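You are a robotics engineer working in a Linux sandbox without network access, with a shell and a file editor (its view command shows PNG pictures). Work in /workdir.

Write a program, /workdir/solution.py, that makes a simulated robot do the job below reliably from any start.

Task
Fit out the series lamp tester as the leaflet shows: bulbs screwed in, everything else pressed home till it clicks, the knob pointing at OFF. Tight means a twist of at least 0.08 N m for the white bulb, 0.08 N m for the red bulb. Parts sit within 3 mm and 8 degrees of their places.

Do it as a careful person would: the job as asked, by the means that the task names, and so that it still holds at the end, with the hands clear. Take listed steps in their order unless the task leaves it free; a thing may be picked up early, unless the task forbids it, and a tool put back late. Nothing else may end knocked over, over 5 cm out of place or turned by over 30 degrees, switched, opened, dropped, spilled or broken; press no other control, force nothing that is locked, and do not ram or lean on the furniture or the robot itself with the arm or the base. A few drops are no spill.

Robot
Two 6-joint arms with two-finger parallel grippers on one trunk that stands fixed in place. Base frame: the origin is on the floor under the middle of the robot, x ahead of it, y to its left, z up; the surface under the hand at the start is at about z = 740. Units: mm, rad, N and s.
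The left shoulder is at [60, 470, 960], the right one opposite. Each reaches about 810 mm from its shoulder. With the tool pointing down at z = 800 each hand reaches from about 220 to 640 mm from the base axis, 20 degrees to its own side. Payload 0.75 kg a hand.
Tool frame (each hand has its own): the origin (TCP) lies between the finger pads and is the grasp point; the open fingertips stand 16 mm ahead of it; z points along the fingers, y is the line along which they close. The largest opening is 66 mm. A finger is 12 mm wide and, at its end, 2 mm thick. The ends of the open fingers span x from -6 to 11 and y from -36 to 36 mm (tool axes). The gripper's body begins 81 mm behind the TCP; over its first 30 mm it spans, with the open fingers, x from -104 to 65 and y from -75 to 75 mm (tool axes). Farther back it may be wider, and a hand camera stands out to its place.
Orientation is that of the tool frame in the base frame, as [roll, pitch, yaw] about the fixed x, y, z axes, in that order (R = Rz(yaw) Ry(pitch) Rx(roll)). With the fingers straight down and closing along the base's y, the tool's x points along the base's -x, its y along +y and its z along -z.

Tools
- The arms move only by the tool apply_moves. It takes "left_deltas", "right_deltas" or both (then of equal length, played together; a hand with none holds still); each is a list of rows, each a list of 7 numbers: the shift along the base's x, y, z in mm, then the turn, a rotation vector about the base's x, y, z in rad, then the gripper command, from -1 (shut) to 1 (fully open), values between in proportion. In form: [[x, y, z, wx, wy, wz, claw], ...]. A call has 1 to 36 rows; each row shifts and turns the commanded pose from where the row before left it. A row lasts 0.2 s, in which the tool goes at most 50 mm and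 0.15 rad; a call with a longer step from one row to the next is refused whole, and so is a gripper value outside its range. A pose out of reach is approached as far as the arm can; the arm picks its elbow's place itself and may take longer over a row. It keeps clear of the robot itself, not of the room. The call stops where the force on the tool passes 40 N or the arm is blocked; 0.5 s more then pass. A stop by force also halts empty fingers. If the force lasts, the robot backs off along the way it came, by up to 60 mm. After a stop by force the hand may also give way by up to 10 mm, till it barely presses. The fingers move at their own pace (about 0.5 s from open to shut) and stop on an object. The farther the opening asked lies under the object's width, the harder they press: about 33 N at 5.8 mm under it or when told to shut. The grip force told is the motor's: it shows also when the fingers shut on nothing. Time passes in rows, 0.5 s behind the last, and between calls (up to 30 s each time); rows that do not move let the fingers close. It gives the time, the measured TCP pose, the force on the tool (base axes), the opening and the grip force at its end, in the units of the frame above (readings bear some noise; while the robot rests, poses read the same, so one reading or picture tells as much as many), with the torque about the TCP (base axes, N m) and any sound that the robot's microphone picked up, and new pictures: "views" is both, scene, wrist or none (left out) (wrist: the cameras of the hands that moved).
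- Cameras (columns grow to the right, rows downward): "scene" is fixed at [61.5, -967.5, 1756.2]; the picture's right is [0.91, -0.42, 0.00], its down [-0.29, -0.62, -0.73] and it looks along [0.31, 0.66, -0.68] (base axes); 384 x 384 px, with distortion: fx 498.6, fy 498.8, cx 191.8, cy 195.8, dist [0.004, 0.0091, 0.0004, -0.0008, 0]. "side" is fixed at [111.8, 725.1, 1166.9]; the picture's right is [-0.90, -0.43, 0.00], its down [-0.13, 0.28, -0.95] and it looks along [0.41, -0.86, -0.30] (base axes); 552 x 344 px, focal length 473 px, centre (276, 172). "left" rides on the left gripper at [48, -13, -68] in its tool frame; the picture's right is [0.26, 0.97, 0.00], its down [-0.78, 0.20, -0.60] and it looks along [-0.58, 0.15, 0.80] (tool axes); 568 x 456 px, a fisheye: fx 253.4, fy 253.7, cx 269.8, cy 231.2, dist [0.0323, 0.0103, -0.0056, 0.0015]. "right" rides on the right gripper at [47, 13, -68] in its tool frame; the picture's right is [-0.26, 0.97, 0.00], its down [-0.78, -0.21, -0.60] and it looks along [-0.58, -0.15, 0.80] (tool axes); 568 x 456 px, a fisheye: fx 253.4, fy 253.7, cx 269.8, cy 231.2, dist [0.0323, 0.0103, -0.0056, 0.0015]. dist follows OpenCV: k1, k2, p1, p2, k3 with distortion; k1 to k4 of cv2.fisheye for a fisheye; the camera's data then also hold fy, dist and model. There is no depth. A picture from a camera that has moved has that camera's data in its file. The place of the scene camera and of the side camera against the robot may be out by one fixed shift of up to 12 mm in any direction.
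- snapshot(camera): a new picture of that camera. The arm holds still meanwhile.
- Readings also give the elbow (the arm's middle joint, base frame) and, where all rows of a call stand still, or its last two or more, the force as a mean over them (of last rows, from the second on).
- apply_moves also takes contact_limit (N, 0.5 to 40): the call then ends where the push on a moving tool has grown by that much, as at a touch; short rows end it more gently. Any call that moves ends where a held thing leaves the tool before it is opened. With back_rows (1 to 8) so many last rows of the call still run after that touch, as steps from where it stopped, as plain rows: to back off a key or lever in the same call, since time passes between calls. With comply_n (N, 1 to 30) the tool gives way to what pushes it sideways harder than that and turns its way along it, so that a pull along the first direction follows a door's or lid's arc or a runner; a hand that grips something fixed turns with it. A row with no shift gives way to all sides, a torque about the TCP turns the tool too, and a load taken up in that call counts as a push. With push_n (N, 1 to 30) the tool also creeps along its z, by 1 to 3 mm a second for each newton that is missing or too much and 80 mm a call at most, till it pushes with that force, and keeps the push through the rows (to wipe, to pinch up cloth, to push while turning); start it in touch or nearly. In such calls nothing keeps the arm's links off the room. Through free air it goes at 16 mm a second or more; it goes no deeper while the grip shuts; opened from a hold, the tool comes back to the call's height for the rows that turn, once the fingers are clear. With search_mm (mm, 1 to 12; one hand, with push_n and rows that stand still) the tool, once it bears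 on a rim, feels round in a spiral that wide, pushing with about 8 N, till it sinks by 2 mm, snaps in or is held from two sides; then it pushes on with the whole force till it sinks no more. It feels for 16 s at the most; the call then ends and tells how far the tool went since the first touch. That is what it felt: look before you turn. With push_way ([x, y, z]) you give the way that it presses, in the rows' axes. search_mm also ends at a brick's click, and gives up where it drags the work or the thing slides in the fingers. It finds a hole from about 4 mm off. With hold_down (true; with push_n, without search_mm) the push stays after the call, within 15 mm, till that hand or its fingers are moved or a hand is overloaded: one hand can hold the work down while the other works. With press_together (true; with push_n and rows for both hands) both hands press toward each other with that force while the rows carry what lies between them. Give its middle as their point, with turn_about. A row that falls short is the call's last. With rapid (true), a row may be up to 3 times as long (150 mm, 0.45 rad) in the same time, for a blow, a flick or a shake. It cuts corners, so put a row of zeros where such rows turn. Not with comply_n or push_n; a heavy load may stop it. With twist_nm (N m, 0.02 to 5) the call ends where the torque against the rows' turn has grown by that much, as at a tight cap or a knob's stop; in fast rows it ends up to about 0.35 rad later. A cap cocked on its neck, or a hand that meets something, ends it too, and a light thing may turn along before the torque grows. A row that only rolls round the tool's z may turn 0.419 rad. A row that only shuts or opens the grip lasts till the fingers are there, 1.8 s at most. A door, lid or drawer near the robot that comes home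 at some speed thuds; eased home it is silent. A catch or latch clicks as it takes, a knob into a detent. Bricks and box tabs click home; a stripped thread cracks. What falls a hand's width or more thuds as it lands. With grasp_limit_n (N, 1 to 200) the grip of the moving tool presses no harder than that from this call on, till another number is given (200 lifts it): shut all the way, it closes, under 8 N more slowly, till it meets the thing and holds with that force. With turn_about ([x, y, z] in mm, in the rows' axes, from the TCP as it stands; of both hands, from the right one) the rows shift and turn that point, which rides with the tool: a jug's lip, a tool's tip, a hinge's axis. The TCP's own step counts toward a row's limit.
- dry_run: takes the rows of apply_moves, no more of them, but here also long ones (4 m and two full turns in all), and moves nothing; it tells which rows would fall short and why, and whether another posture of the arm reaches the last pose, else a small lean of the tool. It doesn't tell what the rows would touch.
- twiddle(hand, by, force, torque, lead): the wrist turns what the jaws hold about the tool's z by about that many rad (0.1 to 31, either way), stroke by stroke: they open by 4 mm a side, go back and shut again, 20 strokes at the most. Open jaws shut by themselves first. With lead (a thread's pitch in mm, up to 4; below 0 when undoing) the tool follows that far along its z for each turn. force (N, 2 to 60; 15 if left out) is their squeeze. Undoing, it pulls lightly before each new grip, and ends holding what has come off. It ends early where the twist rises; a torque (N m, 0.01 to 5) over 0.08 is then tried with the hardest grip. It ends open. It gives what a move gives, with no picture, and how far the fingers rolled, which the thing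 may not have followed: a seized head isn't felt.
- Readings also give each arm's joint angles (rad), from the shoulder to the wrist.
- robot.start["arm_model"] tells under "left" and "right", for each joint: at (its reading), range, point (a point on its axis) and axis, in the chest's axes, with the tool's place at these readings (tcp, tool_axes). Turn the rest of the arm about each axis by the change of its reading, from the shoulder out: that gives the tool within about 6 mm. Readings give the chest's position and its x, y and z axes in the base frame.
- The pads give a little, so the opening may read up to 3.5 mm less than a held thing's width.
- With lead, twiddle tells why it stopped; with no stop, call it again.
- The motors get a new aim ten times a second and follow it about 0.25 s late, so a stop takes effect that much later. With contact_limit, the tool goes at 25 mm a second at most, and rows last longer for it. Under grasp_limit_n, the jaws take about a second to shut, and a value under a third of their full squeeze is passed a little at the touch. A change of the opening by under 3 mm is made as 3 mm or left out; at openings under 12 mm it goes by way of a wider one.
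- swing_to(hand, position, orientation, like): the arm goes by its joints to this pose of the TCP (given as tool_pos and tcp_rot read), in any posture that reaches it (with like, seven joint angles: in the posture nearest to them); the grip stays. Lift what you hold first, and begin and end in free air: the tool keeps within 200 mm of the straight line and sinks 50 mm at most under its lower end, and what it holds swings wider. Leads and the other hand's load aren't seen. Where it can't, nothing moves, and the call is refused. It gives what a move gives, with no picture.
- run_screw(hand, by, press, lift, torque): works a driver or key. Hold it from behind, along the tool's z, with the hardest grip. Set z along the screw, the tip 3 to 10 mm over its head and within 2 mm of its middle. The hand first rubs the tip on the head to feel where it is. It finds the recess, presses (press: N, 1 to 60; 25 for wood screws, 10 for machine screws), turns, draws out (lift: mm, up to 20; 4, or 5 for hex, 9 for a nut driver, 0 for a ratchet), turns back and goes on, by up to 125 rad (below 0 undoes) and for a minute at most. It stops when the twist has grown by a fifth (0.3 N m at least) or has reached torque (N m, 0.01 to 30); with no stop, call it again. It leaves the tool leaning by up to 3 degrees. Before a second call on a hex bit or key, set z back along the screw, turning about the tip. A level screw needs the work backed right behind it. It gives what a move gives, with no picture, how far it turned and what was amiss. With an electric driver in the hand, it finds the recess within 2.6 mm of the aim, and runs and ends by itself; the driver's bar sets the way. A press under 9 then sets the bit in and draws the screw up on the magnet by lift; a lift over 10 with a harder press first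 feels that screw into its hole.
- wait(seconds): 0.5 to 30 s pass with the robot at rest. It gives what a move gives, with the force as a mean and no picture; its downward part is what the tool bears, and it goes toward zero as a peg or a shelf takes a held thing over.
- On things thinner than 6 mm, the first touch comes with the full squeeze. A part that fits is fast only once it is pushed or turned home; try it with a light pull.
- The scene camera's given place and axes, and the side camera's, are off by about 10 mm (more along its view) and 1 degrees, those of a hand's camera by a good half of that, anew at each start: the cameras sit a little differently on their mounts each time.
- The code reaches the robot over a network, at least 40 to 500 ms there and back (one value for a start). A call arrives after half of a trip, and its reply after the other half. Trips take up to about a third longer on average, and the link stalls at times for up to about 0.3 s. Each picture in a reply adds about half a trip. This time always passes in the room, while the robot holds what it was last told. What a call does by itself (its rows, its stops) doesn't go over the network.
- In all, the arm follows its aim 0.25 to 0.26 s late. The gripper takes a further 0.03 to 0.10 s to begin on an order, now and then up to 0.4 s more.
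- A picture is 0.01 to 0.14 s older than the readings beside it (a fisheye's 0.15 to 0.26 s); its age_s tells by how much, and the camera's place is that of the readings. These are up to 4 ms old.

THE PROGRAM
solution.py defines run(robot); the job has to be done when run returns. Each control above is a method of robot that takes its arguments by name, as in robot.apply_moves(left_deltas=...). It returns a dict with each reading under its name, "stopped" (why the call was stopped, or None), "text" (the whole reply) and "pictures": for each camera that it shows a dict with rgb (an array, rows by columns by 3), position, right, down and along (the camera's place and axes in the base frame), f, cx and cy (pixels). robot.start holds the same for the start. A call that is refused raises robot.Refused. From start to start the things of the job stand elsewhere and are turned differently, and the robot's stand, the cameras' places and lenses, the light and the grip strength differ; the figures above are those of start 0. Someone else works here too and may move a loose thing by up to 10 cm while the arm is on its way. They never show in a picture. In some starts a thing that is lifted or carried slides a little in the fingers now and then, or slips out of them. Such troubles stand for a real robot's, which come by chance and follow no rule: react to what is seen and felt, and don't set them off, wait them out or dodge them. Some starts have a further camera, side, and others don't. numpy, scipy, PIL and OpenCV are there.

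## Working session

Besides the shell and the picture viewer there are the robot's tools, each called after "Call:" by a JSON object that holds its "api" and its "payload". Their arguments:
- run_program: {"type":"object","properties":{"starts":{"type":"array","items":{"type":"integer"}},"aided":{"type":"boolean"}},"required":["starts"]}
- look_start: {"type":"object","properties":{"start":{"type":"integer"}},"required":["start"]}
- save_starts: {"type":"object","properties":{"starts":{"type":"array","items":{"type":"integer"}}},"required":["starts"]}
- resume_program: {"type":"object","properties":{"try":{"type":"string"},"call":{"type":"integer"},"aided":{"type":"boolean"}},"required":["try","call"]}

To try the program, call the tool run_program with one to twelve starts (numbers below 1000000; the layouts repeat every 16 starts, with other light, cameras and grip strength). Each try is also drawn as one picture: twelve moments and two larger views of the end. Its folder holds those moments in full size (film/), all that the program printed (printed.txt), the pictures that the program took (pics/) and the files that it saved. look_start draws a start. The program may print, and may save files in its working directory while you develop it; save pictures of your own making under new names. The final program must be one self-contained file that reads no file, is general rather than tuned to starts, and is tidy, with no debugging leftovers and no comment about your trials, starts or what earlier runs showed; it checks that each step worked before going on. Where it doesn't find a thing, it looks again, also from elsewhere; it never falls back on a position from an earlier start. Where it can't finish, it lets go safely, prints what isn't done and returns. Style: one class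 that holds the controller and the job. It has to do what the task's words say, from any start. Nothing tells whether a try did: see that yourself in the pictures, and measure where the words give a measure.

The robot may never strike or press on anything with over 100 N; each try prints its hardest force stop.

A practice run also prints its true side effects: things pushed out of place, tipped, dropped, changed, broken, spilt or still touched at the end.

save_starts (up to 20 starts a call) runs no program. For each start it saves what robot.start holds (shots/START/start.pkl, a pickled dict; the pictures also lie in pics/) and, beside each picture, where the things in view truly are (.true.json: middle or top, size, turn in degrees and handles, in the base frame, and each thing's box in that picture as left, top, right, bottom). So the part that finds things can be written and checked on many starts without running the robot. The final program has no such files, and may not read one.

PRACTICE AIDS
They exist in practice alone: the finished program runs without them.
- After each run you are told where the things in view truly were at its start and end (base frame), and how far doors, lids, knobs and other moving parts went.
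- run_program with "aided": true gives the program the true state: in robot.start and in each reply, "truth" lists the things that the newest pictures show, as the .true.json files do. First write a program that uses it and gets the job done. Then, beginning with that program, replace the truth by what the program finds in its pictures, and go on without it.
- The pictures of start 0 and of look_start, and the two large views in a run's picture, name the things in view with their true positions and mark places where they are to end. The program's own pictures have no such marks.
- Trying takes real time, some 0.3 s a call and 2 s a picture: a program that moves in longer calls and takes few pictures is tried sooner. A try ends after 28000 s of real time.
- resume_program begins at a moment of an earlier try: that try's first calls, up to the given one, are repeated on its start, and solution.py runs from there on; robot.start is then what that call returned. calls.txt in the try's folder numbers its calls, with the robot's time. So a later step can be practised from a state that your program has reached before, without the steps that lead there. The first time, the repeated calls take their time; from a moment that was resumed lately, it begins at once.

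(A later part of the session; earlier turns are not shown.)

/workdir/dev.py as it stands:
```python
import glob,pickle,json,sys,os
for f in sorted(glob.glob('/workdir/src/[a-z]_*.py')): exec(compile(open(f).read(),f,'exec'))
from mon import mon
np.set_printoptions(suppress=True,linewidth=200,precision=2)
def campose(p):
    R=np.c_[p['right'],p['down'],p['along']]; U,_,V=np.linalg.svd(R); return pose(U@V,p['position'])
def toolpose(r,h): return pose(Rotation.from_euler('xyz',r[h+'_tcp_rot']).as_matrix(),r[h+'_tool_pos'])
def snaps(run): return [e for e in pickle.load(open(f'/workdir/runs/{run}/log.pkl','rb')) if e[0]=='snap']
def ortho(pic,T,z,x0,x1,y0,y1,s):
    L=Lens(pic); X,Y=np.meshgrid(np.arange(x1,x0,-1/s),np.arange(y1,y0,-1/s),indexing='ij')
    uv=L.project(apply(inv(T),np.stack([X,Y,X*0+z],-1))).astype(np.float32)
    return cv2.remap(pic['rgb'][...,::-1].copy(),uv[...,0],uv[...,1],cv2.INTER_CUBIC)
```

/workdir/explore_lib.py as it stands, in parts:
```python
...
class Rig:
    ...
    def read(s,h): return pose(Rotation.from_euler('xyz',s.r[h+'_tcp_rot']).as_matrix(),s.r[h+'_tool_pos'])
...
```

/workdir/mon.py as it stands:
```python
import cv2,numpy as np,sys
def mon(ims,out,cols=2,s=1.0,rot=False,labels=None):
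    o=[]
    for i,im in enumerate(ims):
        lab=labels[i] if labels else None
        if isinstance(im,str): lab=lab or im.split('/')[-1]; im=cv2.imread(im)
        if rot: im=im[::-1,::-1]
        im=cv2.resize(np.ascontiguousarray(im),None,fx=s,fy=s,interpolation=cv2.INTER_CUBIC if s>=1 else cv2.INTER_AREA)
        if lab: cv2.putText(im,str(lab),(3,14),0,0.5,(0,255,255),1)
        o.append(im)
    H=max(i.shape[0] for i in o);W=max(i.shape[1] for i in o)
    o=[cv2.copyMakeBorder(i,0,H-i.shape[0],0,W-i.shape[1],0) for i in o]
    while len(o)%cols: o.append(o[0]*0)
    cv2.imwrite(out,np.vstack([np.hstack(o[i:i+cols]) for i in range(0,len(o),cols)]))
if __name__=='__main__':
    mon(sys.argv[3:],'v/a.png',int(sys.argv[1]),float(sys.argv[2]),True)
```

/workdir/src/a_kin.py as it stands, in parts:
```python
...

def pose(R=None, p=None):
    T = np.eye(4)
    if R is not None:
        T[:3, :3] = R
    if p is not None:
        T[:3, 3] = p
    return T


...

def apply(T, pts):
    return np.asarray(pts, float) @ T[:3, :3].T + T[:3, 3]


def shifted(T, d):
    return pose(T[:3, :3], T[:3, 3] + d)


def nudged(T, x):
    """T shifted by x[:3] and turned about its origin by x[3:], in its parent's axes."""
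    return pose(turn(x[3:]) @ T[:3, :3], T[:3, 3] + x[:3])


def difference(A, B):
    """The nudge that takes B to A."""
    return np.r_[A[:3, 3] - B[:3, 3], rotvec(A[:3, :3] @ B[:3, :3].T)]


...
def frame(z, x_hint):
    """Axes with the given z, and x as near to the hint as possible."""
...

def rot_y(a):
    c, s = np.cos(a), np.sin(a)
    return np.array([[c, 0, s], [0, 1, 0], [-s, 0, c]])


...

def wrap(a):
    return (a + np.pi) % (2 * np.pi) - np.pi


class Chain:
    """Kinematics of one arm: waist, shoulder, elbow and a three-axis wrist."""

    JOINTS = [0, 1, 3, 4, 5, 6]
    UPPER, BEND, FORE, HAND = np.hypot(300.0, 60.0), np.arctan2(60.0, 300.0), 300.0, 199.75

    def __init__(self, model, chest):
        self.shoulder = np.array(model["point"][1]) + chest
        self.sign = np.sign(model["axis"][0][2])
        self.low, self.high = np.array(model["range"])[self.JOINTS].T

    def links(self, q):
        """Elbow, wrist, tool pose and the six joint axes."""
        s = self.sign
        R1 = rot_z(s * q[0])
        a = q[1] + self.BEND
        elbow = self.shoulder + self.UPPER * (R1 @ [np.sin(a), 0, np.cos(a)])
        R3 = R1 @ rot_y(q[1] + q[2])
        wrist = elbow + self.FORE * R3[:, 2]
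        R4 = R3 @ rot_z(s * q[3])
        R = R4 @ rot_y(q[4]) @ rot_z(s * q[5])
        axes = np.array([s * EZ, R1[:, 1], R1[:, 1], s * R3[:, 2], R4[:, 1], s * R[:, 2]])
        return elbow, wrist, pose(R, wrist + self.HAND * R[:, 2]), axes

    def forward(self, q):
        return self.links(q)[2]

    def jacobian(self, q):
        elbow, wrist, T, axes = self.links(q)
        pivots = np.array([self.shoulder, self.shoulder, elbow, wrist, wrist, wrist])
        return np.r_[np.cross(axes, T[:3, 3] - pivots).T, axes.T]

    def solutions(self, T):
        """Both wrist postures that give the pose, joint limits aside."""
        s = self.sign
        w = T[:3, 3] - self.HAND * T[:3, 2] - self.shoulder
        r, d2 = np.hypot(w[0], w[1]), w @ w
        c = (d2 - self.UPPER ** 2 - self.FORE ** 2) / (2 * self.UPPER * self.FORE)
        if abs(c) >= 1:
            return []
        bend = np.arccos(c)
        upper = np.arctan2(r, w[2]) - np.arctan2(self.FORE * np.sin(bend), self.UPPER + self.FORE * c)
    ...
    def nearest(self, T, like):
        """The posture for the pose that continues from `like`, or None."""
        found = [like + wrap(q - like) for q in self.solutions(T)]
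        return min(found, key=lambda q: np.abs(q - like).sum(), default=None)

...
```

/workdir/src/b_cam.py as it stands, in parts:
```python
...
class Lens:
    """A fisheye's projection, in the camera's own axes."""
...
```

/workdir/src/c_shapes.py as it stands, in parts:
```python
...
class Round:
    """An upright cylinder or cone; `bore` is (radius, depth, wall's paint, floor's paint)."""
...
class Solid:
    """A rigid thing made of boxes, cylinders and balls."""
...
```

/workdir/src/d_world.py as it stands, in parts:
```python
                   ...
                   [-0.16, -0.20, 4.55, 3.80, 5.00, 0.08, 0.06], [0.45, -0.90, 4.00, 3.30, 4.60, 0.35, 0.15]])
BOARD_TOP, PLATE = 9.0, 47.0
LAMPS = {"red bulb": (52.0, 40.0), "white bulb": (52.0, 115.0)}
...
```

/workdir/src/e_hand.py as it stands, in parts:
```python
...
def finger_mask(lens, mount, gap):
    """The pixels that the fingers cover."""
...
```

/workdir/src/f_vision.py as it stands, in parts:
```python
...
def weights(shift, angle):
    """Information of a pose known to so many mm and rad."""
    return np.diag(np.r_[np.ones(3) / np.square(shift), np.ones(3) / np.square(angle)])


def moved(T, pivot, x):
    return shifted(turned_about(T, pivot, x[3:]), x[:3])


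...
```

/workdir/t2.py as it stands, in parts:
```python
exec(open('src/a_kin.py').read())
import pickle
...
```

Call:
{"api": "run_program", "payload": {"starts": [0], "aided": true}}

```text
start 0: the program ran to its end; ended at 136 s after 126 calls; force stops 0; side effects: none; picture: runs/006_start0/film.png
truly, at the start (base frame, mm): white bulb middle [590.0, 219.0, 769.0], turned 25.0 degrees; red bulb middle [674.0, 241.0, 768.0], turned 176.0 degrees; china fuse carrier middle [670.0, -437.0, 757.0], turned -90.0 degrees; china fuse carrier middle [630.0, -365.0, 768.0], turned -90.0 degrees; yellow test capacitor middle [476.0, 186.0, 762.0], turned -76.0 degrees; blue test capacitor middle [415.0, 66.0, 760.0], turned 128.0 degrees; green test capacitor middle [389.0, 131.0, 757.0], turned 4.0 degrees; black shorting link middle [625.0, -310.0, 768.0], turned 12.0 degrees; black shorting link middle [444.0, -431.0, 753.0], turned -1.0 degrees; black shorting link middle [598.0, -407.0, 755.0], turned 175.0 degrees; regulator knob middle [501.0, -359.0, 758.0], turned -144.0 degrees; orange neon lens middle [526.0, -438.0, 748.0], turned 96.0 degrees; series lamp tester middle [560.0, -65.0, 782.0], turned -90.0 degrees; tester job board middle [560.0, -65.0, 753.0], turned -90.0 degrees
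truly, at the end (base frame, mm): white bulb middle [590.0, 219.0, 769.0], turned 25.0 degrees; red bulb middle [674.0, 241.0, 768.0], turned 176.0 degrees; china fuse carrier middle [670.0, -437.0, 757.0], turned -90.0 degrees; china fuse carrier middle [630.0, -365.0, 768.0], turned -90.0 degrees; yellow test capacitor middle [476.0, 186.0, 762.0], turned -76.0 degrees; blue test capacitor middle [415.0, 66.0, 760.0], turned 128.0 degrees; green test capacitor middle [389.0, 131.0, 757.0], turned 4.0 degrees; black shorting link middle [625.0, -310.0, 768.0], turned 12.0 degrees; black shorting link middle [444.0, -431.0, 753.0], turned -1.0 degrees; black shorting link middle [598.0, -407.0, 755.0], turned 175.0 degrees; regulator knob middle [501.0, -359.0, 758.0], turned -144.0 degrees; orange neon lens middle [526.0, -438.0, 748.0], turned 96.0 degrees; blue work t-shirt middle [527.0, -562.0, 784.0], its own corners (two of the hem, then the upper outer ends) [[434.0, -570.0, 743.0], [537.0, -544.0, 742.0], [446.0, -687.0, 752.0], [459.0, -503.0, 741.0]], the middle of its top edge [636.0, -593.0, 744.0], 12% lying open; series lamp tester middle [560.0, -65.0, 782.0], turned -90.0 degrees; tester job board middle [560.0, -65.0, 753.0], turned -90.0 degrees; dark running coil middle [515.0, -770.0, 774.0], turned 0.0 degrees
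```

```bash
cd /workdir && cat > t12.py <<'EOF'
from dev import *
log=pickle.load(open('runs/006_start0/log.pkl','rb')); h='right'
ch=Chain(log[0][1]['arm_model'][h],np.array([0,0,960.]))
print(log[3][5]['text'][:900])
np.set_printoptions(precision=1)
q0=None
for i,e in enumerate(log[1:64]):
    q=ch.nearest(toolpose(e[5],h),e[3]); tag=e[6] if len(e)>6 else 'go'
    if tag=='go': q0=e[3]; r0=q; T0=ch.forward(q)
    if tag!='away': print('%-6s%4.0f'%(tag,(e[3]-q0)[0]*1e3),(q-q0)*1e3,(ch.forward(q)-T0)[:3,3], np.array(e[5][h+'_contact_force']) if tag!='x' else '')
EOF
python3 t12.py
```

```text
time_s: 5.0
left_tool_pos: [335.1, 110.9, 1031.1]
left_tcp_rot: [3.121, -0.015, 3.138]
left_contact_force: [-2.1, 2.7, -0.8]
left_mean force: [-1.93, 2.3, -1.39]
left_ft_torque: [-0.06, -0.04, -0.04]
left_finger_gap: 66.0
left_gripper_force: 0.1
left_joint angles: [0.918, 0.347, 0.0, 1.194, 0.0, 1.628, 0.913]
left_elbow: [156.0, 344.0, 1222.0]
right_tool_pos: [516.5, -100.8, 901.0]
right_tcp_rot: [3.122, 0.778, -2.449]
right_contact_force: [0.4, 0.9, 1.3]
right_mean force: [0.08, 0.66, 1.72]
right_ft_torque: [-0.03, 0.03, -0.02]
right_finger_gap: 66.0
right_gripper_force: 0.1
right_joint angles: [0.667, 0.476, 0.0, 1.641, 0.154, 0.25, -0.168]
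right_elbow: [210.0, -352.0, 1198.9]
right joints allow a turn about the tool's z of: [3.316, -2.793]
chest position: [0.1, 0.1, 960.2]
chest axes: [[1.0, 0.0, 0.0], [0.0, 1.0, 0.0], [0.0, 0.0, 1.0]]
go       0 [ -3.3  -9.8   8.8  70.7   8.7 -67. ] [0. 0. 0.] [0.1 1.3 2.3]
zero     0 [ -3.3  -9.5   8.   69.1  11.2 -65.4] [-0.1 -0.1 -0.2] [0.9 0.8 2. ]
zero     0 [ -3.5  -9.4   8.5  70.   10.6 -66.4] [-0.1 -0.2 -0.4] [0.4 0.9 1.3]
zero     0 [ -3.9  -9.6  10.1  71.9   9.3 -68.5] [-0.2 -0.5 -0.7] [-0.2  0.5  2. ]
zero     0 [ -4.1  -9.8  11.2  73.1   8.4 -69.9] [-0.3 -0.7 -0.9] [-1.4  0.6  1.6]
zero4    0 [ -3.7  -9.2  11.6  67.8   8.2 -64.4] [-0.4 -0.8 -1.4] [-0.3  1.3  2. ]
zero4    0 [ -4.   -8.9  12.6  69.5   7.  -66.5] [-0.4 -1.  -1.8] [-1.2  0.3  2.4]
ramp     3 [ -4.4  -6.6  15.7  87.8   2.3 -86.1] [-1.  -0.8 -3.6] [ 0.6 -0.6  1. ]
ramp     6 [  -5.1   -4.6   17.4  117.9    9.  -108.6] [-2.9 -0.7 -6.1] [-0.5  0.1  0.7]
ramp     9 [ -4.7   0.6  22.7 101.5  11.5 -88. ] [ -4.5  -2.6 -11.7] [-0.3 -1.1  0.7]
ramp    12 [  0.7   4.1  23.   75.5  15.5 -58.7] [ -6.6  -1.7 -14.6] [-0.2 -1.2  2. ]
ramp    15 [  1.8   4.9  27.   82.1  22.8 -58.1] [ -9.2  -2.2 -17.5] [-0.7 -2.   1. ]
ramp    18 [  7.    7.8  32.3  84.2  14.4 -55.1] [-11.5  -0.4 -20.1] [ 0.5 -0.2  2.1]
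ramp    21 [  7.7  10.   35.5  98.2  17.8 -53.7] [-13.5  -0.5 -22.9] [0.2 0.5 2.1]
ramp    24 [  8.1  14.   38.2 122.3  18.8 -73.6] [-15.4  -0.1 -26.2] [-0.1 -0.2  1. ]
ramp    21 [ 10.   14.1  38.6 110.3  21.1 -65.6] [-16.2  -0.  -26.8] [-1.2 -0.1  0.8]
ramp    18 [  9.   14.2  38.9  91.8  22.5 -57.4] [-15.6  -1.4 -27.3] [-0.7 -2.5  0.8]
ramp    15 [  9.5  13.6  39.5  87.7  18.4 -56.4] [-15.2  -1.2 -26.7] [-0.8 -0.4  0.4]
ramp    12 [  9.4  14.3  32.2  75.6  20.1 -55.2] [-13.3  -0.4 -24.6] [-2.2 -1.8 -1.8]
ramp     9 [  2.5  14.   31.5  94.7  15.  -80.6] [-10.4  -2.2 -23.4] [-0.1 -0.6 -0.6]
ramp     6 [  2.7  13.8  27.4  81.7  16.  -72.2] [ -9.2  -1.9 -21.9] [-0.9 -0.7 -0.7]
ramp     3 [ -0.7  13.6  27.9  89.2   2.7 -77.2] [ -6.5  -2.3 -20.2] [-0.2  1.2 -1.4]
ramp     0 [ -2.   12.7  26.2  81.6   2.3 -84. ] [ -5.3  -2.8 -19. ] [-0.7 -0.4 -1.8]
ramp    -3 [ -5.5  12.7  20.   88.7   1.9 -93.3] [ -2.6  -2.9 -16.5] [-1.   0.7 -2.5]
ramp    -6 [  -9.5   11.    17.8   92.     1.  -104.4] [ -0.5  -4.  -14.5] [-0.3  1.4 -2.5]
ramp    -9 [ -11.8    9.6   10.4   84.4    0.4 -107. ] [  2.5  -3.9 -10.8] [ 1.6  0.3 -2.5]
ramp   -12 [ -14.1    6.5    7.    77.    -2.6 -104. ] [ 4.9 -4.3 -7.3] [-0.6  1.3 -2.6]
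ramp   -15 [ -19.2    5.1    4.7   85.    -6.6 -119.4] [ 7.7 -5.6 -4.9] [ 0.9 -0.5 -1.5]
ramp   -18 [ -19.     2.5    2.1   59.7   -8.9 -100. ] [ 9.3 -5.8 -2.2] [ 1.6 -0.2 -3.5]
ramp   -21 [ -24.5   -0.2   -2.5   79.8   -8.7 -120.2] [12.  -6.7  1.3] [-0.1  1.5 -1.6]
ramp   -24 [ -26.8   -3.2   -3.9   69.8  -12.2 -121.4] [14.  -7.6  4.1] [ 1.2 -0.6 -2.6]
ramp   -21 [ -26.7   -4.4   -4.9   74.3  -16.7 -120.5] [14.7 -6.9  5.9] [ 0.8  1.5 -1.3]
ramp   -18 [ -26.8   -4.6   -6.1   83.4   -9.7 -126.1] [13.9 -6.8  5.5] [ 2.   2.  -1.9]
ramp   -15 [ -27.5   -4.6   -6.2  103.4  -10.3 -139.1] [13.8 -6.3  5.8] [ 2.   1.  -1.5]
ramp   -12 [ -24.2   -5.5   -0.1   76.    -9.8 -106.3] [11.8 -6.9  3.6] [ 2.2  0.8 -1.3]
ramp    -9 [ -23.8   -5.9    0.7   85.6   -5.5 -102.2] [10.7 -6.7  3. ] [ 2.4  0.2 -0.7]
ramp    -6 [ -19.5   -5.3    1.5   92.2   -3.5 -108.5] [ 8.5 -4.7  2.1] [1.6 1.2 0.2]
ramp    -3 [-15.2  -5.    8.   81.3  -3.9 -90.9] [ 5.7 -4.3 -0.7] [1.2 0.5 1.3]
ramp     0 [-10.6  -5.6  11.9  70.8   1.4 -75.3] [ 2.7 -3.6 -2.7] [ 0.5 -0.6  1.2]
back     0 [-12.7  14.1  25.3  87.1   5.2 -93.5] [ -1.8  -7.5 -19.8] [ 0.1  0.  -2.2]
dither   0 [ -8.6  13.1  14.1  82.2   4.1 -87.6] [ -0.2  -3.6 -14.8] [ 3.5  0.9 -1.1]
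back     0 [ -2.2  15.4  20.3  83.1  12.8 -92. ] [ -5.4  -2.5 -19.7] [ 1.  -0.3 -3. ]
dither   0 [ -7.7  11.4  19.4  83.7   1.4 -85. ] [ -1.4  -3.9 -15.5] [-0.2 -0.3 -1. ]
back     0 [ -9.4  16.4   5.9  70.6   2.4 -76.1] [  2.4  -2.9 -13.4] [ 3.4  2.4 -3. ]
dither   0 [  -7.8   11.9   20.3  114.6    3.6 -115.8] [ -2.7  -3.  -16.2] [ 2.2  2.  -1.9]
back     0 [-10.1  13.6  14.3  82.8   2.4 -82.8] [  0.5  -4.2 -14.9] [ 4.   2.7 -1.3]
dither   0 [  -8.     8.7   20.8  104.9    2.7 -105.7] [ -2.2  -3.4 -14.5] [ 1.4  1.  -0.9]
back     0 [ -8.3  11.6  27.4  88.2   7.6 -89.8] [ -4.1  -5.9 -19.5] [ 0.3  0.3 -1.7]
dither   0 [ -4.2   7.   22.9  75.1   6.1 -82.6] [ -3.7  -3.4 -15. ] [ 0.3  0.6 -1. ]
back     0 [  -5.   -12.9   28.8  104.3    8.5 -105.4] [-4.8 -3.  -5.8] [-3.2 -3.2 -0.3]
dither   0 [  -6.5   -2.5   22.8   96.6    0.6 -100. ] [-2.1 -2.8 -8.5] [-0.5 -1.4  0.1]
back     0 [-11.5  13.5  21.1  90.8   6.9 -89.5] [ -1.5  -6.1 -18.1] [-1.3 -0.3 -2. ]
dither   0 [ -6.   10.3  21.3  81.9   4.7 -83.4] [ -2.8  -3.7 -16. ] [ 1.6  0.8 -1.8]
back     0 [ -7.   11.   27.   68.9   7.5 -58.3] [ -3.9  -6.  -19.1] [-0.3  0.5 -1.8]
dither   0 [  -6.7    8.3   22.1  104.3    1.8 -100.6] [ -2.8  -3.  -14.6] [ 1.9  2.3 -1.1]
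```

```bash
cd /workdir
python3 - <<'EOF'
import re
s=open('src/a_kin.py').read()
i=s.index('def pose(R=None'); j=s.index('def apply(T')
s=s[:i]+'''def pose(R=np.eye(3), p=np.zeros(3)):
    T = np.zeros(np.broadcast_shapes(np.shape(R)[:-2], np.shape(p)[:-1]) + (4, 4))
    T[..., :3, :3], T[..., :3, 3], T[..., 3, 3] = R, p, 1
    return T


def at(*p):
    return pose(p=np.array(p, float))


def inv(T):
    R = np.swapaxes(T[..., :3, :3], -1, -2)
    return pose(R, -(R @ T[..., :3, 3:])[..., 0])


'''+s[j:]
s=s.replace('''    return np.asarray(pts, float) @ T[:3, :3].T + T[:3, 3]
''','''    """The points under a pose, or under each of a stack of poses."""
    origin = T[..., :3, 3]
    return pts @ np.swapaxes(T[..., :3, :3], -1, -2) + (origin[..., None, :] if np.ndim(pts) > 1 else origin)
''')
s=s.replace("return pose(T[:3, :3], T[:3, 3] + d)","return pose(T[..., :3, :3], T[..., :3, 3] + d)")
i=s.index('def rot_y(a)'); j=s.index('def wrap(a)')
s=s[:i]+'''def rot(axis, a):
    """The rotation about a coordinate axis (0, 1 or 2), for an angle or an array of angles."""
    R = np.zeros(np.shape(a) + (3, 3))
    i, j = (axis + 1) % 3, (axis + 2) % 3
    R[..., axis, axis], R[..., i, i], R[..., j, j], R[..., j, i], R[..., i, j] = 1, np.cos(a), np.cos(a), np.sin(a), -np.sin(a)
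    return R


def rot_x(a):
    return rot(0, a)


def rot_y(a):
    return rot(1, a)


def rot_z(a):
    return rot(2, a)


def combinations(*values):
    return [g.ravel() for g in np.meshgrid(*values, indexing="ij")]


def around(n):
    return np.arange(n) * 2 * np.pi / n


'''+s[j:]
i=s.index('class Chain:')
s=s[:i]+'''class Chain:
    """Kinematics of one arm: waist, shoulder, elbow and a three-axis wrist. Takes stacks of postures and poses."""

    JOINTS = [0, 1, 3, 4, 5, 6]
    UPPER, BEND, FORE, HAND = np.hypot(300.0, 60.0), np.arctan2(60.0, 300.0), 300.0, 199.75

    def __init__(self, model, chest):
        self.shoulder = np.array(model["point"][1]) + chest
        self.sign = np.sign(model["axis"][0][2])
        self.low, self.high = np.array(model["range"])[self.JOINTS].T

    def forward(self, q):
        q, s = np.moveaxis(q, -1, 0), self.sign
        waist = rot_z(s * q[0])
        upper, fore = waist @ rot_y(q[1] + self.BEND), waist @ rot_y(q[1] + q[2])
        R = fore @ rot_z(s * q[3]) @ rot_y(q[4]) @ rot_z(s * q[5])
        return pose(R, self.shoulder + self.UPPER * upper[..., 2] + self.FORE * fore[..., 2] + self.HAND * R[..., 2])

    def inverse(self, T):
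        """The posture with the elbow up and the wrist bent down; out of reach, the arm is straight."""
        s = self.sign
        w = T[..., :3, 3] - self.HAND * T[..., :3, 2] - self.shoulder
        c = np.clip(((w * w).sum(-1) - self.UPPER ** 2 - self.FORE ** 2) / (2 * self.UPPER * self.FORE), -1, 1)
        bend, waist = np.arccos(c), np.arctan2(w[..., 1], w[..., 0])
        upper = np.arctan2(np.hypot(w[..., 0], w[..., 1]), w[..., 2]) - np.arctan2(self.FORE * np.sin(bend), self.UPPER + self.FORE * c)
        M = rot_y(-upper - bend) @ rot_z(-waist) @ T[..., :3, :3]
        return np.stack([s * waist, upper - self.BEND, bend + self.BEND, s * np.arctan2(M[..., 1, 2], M[..., 0, 2]),
                         np.arccos(np.clip(M[..., 2, 2], -1, 1)), s * np.arctan2(M[..., 2, 1], -M[..., 2, 0])], -1)

    def margin(self, q):
        """How far, in rad, a posture is from the joints' ends, from a straight elbow and from a straight wrist."""
        limits = np.minimum(q - self.low, self.high - q).min(-1) - 0.08
        return np.minimum(limits, np.minimum(q[..., 2] - self.BEND - 0.4, q[..., 4] - 0.2))
'''
open('src/a_kin.py','w').write(s)
s=open('src/d_world.py').read()
i=s.index('BOARD_TOP, PLATE')
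s=s[:i]+'''BOARD_TOP, PLATE = 9.0, 48.8
LAMPS = {"red bulb": (52.0, 40.0), "white bulb": (52.0, 115.0)}
CUPS = {"green capacitor": (-45.0, 20.0, 17.5, GREEN), "blue capacitor": (-45.0, 75.0, 15.0, BLUE),
        "yellow capacitor": (-45.0, 125.0, 12.5, YELLOW)}
JACKS = [(-12.0, -45.0), (-47.0, -45.0), (-82.0, -45.0)]
FUSE_BASES = [(50.0, -45.0), (50.0, -115.0)]
NEON, SHAFT = (4.0, -3.0), (-55.0, -118.0)
BULB_RINGS = [(75.0, 225.0), (75.0, 305.0)]
LINK_HOLDERS = [(-10.0, -225.0), (-55.0, -225.0), (-100.0, -225.0)]
FUSE_HOLDERS = [(70.0, -225.0), (70.0, -300.0)]


def bench():
    """The tester on its job board: origin on the table under its middle, x away from its front."""
    z = PLATE
    pieces = [Box(0, 0, 0, BOARD_TOP, 250, 720, BOARD), Box(0, 0, BOARD_TOP, z - 0.4, 210, 330, CASE),
              Box(0, 0, z - 0.4, z, 200, 320, CREAM)]
    for (x, y), ring in zip(LAMPS.values(), (RED, GREY)):
        pieces += [Round(x, y, z, z + 0.1, 33.5, ring), Round(x, y, z, z + 2.5, 28.7, CHINA),
                   Round(x, y, z + 2.5, z + 25, 20.8, CHINA, bore=(12.9, 20, SHELL, SHELL))]
    for x, y, r, paint in CUPS.values():
        pieces += [Round(x, y, z, z + 0.1, r + 7.5, paint),
                   Round(x, y, z, z + 13, r + 2.9, BLACK, bore=(r + 0.6, 12.8, BLACK, paint))]
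    for x, y in JACKS:
        for side in (-9.5, 9.5):
            pieces += [Round(x, y + side, z, z + 15, 6.2, RED), Box(x, y + side, z + 15, z + 15.05, 4.3, 4.3, SLOT)]
    for x, y in FUSE_BASES:
        pieces += [Box(x, y, z, z + 15.6, 66, 32, CHINA)]
        pieces += [Box(x + side, y, z + 15.6, z + 15.65, 11, 3.1, SLOT) for side in (-18, 18)]
    pieces += [Round(*NEON, z, z + 2.4, 10.4, GREY), Round(*NEON, z + 2.4, z + 9.5, 4.3, STEEL),
               Round(*SHAFT, z, z + 2.1, 8, BRASS), Round(*SHAFT, z + 2.1, z + 14.4, 2.9, STEEL)]
    z = BOARD_TOP
    pieces += [Round(x, y, z, z + 17, 21.2, WOOD, bore=(15.2, 16.9, WOOD, WOOD)) for x, y in BULB_RINGS]
    pieces += [Round(x, y, z, z + 3.5, r + 5.5, WOOD, bore=(r + 0.5, 3.4, WOOD, BOARD))
               for x, y, r in ((-75, 215, 12.5), (-20, 265, 15), (-75, 315, 17.5))]
    for x, y in LINK_HOLDERS:
        pieces += [Box(x, y, z, z + 15, 18, 38, WOOD)] + [Box(x, y + side, z + 15, z + 15.05, 5.8, 5.8, SLOT) for side in (-9.5, 9.5)]
    for x, y in FUSE_HOLDERS:
        pieces += [Box(x, y, z, z + 13, 60, 26, WOOD)] + [Box(x + side, y, z + 13, z + 13.05, 12.8, 5.8, SLOT) for side in (-18, 18)]
    pieces += [Round(x, -305, z, z + 8, 2.0, STEEL) for x in (-25, -90)]
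    return Solid(pieces)
'''
open('src/d_world.py','w').write(s)
EOF
cat > src/g_arm.py <<'EOF'


class Arm:
    """What is known of one arm: where its tool truly is, in the bench's frame, for given readings.

    The state is filtered from sightings of the bench: the base's pose, the joints' zeros, the tool's seat, the joints' scales."""

    SPREAD = np.r_[15, 15, 10, 0.01, 0.01, 0.03, [0.03] * 6, 0.7, 0.7, 1.0, [0.005] * 3, [0.003] * 6]
    REST = np.array([0, 0.4, 1.2, 0, 1.0, 0])

    def __init__(self, name, start):
        self.name, self.side = name, 1 if name == "left" else -1
        self.chain = Chain(start["arm_model"][name], np.array(start["chest position"]))
        picture = start["pictures"][name]
        self.lens, self.gain = Lens(picture), np.ones(3)
        self.mount = inv(read_pose(start, name)) @ camera_pose(picture)
        self.aim, self.opening, self.masks = read_pose(start, name), 66.0, {}
        self.anchor(np.eye(4))

    def anchor(self, base):
        """Begin afresh from a rough pose of the robot's base in the bench's frame."""
        self.rough, self.state, self.doubt, self.last = base, np.zeros(24), np.diag(self.SPREAD ** 2), self.REST

    def frames(self, state):
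        return moved(self.rough, np.zeros(3), state[:6]), nudged(np.eye(4), state[12:18])

    def true_posture(self, reading, state=None):
        state = self.state if state is None else state
        return reading + state[6:12] + state[18:] * (reading - self.REST)

    def read_posture(self, q):
        return self.REST + (q - self.REST - self.state[6:12]) / (1 + self.state[18:])

    def tool(self, q, state=None):
        base, seat = self.frames(self.state if state is None else state)
        return base @ self.chain.forward(q) @ seat

    def posture(self, T):
        base, seat = self.frames(self.state)
        return self.chain.inverse(inv(base) @ T @ inv(seat))

    def camera(self, reading, state):
        """The camera's pose at these joint readings, and its slopes by the state."""
        poses = [self.tool(self.true_posture(reading, s), s) @ self.mount for s in state + np.r_[np.zeros((1, 24)), 1e-5 * np.eye(24)]]
        return poses[0], np.stack([difference(T, poses[0]) for T in poses[1:]], 1) * 1e5

    def expect(self, reading):
        """Where the camera should be, and the covariance of that."""
        travel = np.abs(reading - self.last).sum()
        self.doubt = self.doubt + np.diag(np.r_[[0.002] * 2, np.zeros(4), [2e-7 * travel] * 6, np.zeros(12)])
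        self.last = reading
        T, J = self.camera(reading, self.state)
        return T, J @ self.doubt @ J.T

    def learn(self, reading, camera, information):
        noise = 4 * np.linalg.inv(information + weights(50, 0.3)) + np.linalg.inv(weights(0.2, 0.001))
        state = self.state
        for _ in range(3):
            T, J = self.camera(reading, state)
            K = self.doubt @ J.T @ np.linalg.inv(J @ self.doubt @ J.T + noise)
            state = self.state + K @ (difference(camera, T) + J @ (state - self.state))
        self.state, self.doubt = state, self.doubt - K @ J @ self.doubt
        self.doubt = (self.doubt + self.doubt.T) / 2

    def fingers(self, gap):
        if round(gap) not in self.masks:
            self.masks[round(gap)] = finger_mask(self.lens, self.mount, round(gap))
        return self.masks[round(gap)]


def read_pose(reply, name):
    return pose(Rotation.from_euler("xyz", reply[name + "_tcp_rot"]).as_matrix(), reply[name + "_tool_pos"])


def camera_pose(picture):
    R = np.c_[picture["right"], picture["down"], picture["along"]]
    return pose(Rotation.from_matrix(R).as_matrix(), picture["position"])
EOF
python3 - <<'EOF'
import pickle,numpy as np
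for s in range(16):
    d=pickle.load(open(f'/workdir/shots/{s}/start.pkl','rb'))
    if s==0: print(list(d.keys()))
    print(s,d['chest position'],np.round(d['left_tool_pos']),np.round(d['right_tool_pos']),np.round(d['left_joint angles'],1),np.round(d['right_joint angles'],1))
EOF
python3 mon.py 8 0.35 shots/{0..15}/pics/*left.png shots/{0..15}/pics/*right.png
```

```text
['stopped', 'text', 'time_s', 'left_tool_pos', 'left_tcp_rot', 'left_contact_force', 'left_ft_torque', 'left_finger_gap', 'left_gripper_force', 'left_joint angles', 'left_elbow', 'right_tool_pos', 'right_tcp_rot', 'right_contact_force', 'right_ft_torque', 'right_finger_gap', 'right_gripper_force', 'right_joint angles', 'right_elbow', 'chest position', 'chest axes', 'pictures', 'arm_model']
0 [0.1, 0.1, 960.2] [ 336.  110. 1031.] [ 312. -166. 1106.] [0.9 0.3 0.  1.2 0.  1.6 0.9] [0.9 0.2 0.  1.2 0.  1.8 0.9]
1 [-0.1, -0.0, 959.9] [342. 240. 999.] [ 337. -100.  974.] [0.7 0.  0.  1.7 0.  1.4 0.7] [0.9 0.4 0.  1.3 0.  1.5 0.9]
2 [-0.0, 0.0, 960.1] [ 347.   62. 1030.] [ 294. -197. 1097.] [1.  0.5 0.  0.9 0.  1.7 1. ] [0.9 0.  0.  1.4 0.  1.7 0.9]
3 [-0.0, -0.1, 960.1] [ 361.  210. 1032.] [ 360. -671.  965.] [0.7 0.1 0.  1.5 0.  1.5 0.7] [-0.6  0.1  0.   1.8  0.   1.3 -0.6]
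4 [0.0, -0.1, 960.0] [ 306.  179. 1094.] [ 334. -112. 1046.] [0.9 0.1 0.  1.3 0.  1.7 0.9] [0.9 0.3 0.  1.2 0.  1.7 0.9]
5 [0.3, -0.0, 960.0] [ 351.   31. 1013.] [ 346. -234. 1006.] [1.  0.7 0.  0.7 0.  1.8 1. ] [0.7 0.1 0.  1.7 0.  1.4 0.7]
6 [-0.0, -0.0, 960.0] [ 325.  140. 1021.] [ 306. -176. 1106.] [0.9 0.2 0.  1.4 0.  1.5 0.9] [0.9 0.1 0.  1.3 0.  1.8 0.9]
7 [0.1, -0.1, 959.9] [343.  83. 974.] [ 356. -220. 1056.] [0.9 0.5 0.  1.2 0.  1.5 0.9] [0.7 0.1 0.  1.4 0.  1.6 0.7]
8 [0.0, -0.2, 960.0] [ 346.   73. 1030.] [ 349. -229. 1044.] [0.9 0.5 0.  1.  0.  1.7 0.9] [0.7 0.1 0.  1.5 0.  1.6 0.7]
9 [0.1, 0.2, 960.3] [336. 107. 974.] [ 450. -301. 1014.] [0.9 0.4 0.  1.4 0.  1.4 0.9] [0.4 0.2 0.  1.4 0.  1.5 0.4]
10 [-0.1, -0.0, 960.1] [ 332.  121. 1015.] [ 361. -211. 1046.] [0.9 0.3 0.  1.3 0.  1.6 0.9] [0.7 0.1 0.  1.4 0.  1.6 0.7]
11 [-0.2, -0.1, 960.0] [ 347.  234. 1009.] [ 346.  -63. 1004.] [0.7 0.1 0.  1.7 0.  1.4 0.7] [1.  0.5 0.  1.  0.  1.6 1. ]
12 [0.1, -0.2, 960.1] [ 351.  275. 1070.] [ 275.  -88. 1063.] [ 0.6 -0.   0.   1.6  0.   1.6  0.6] [1.1 0.3 0.  1.2 0.  1.7 1.1]
13 [-0.1, 0.1, 960.1] [ 310.  171. 1059.] [341. -86. 974.] [0.9 0.1 0.  1.4 0.  1.6 0.9] [0.9 0.4 0.  1.2 0.  1.5 0.9]
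14 [-0.2, -0.0, 960.0] [ 352.  225. 1054.] [345. -72. 974.] [0.7 0.1 0.  1.5 0.  1.6 0.7] [0.9 0.5 0.  1.2 0.  1.5 0.9]
15 [-0.1, -0.0, 960.1] [347.  64. 974.] [ 312. -168. 1100.] [1.  0.5 0.  1.1 0.  1.5 0.9] [ 0.9  0.1  0.   1.3 -0.   1.8  0.9]
```

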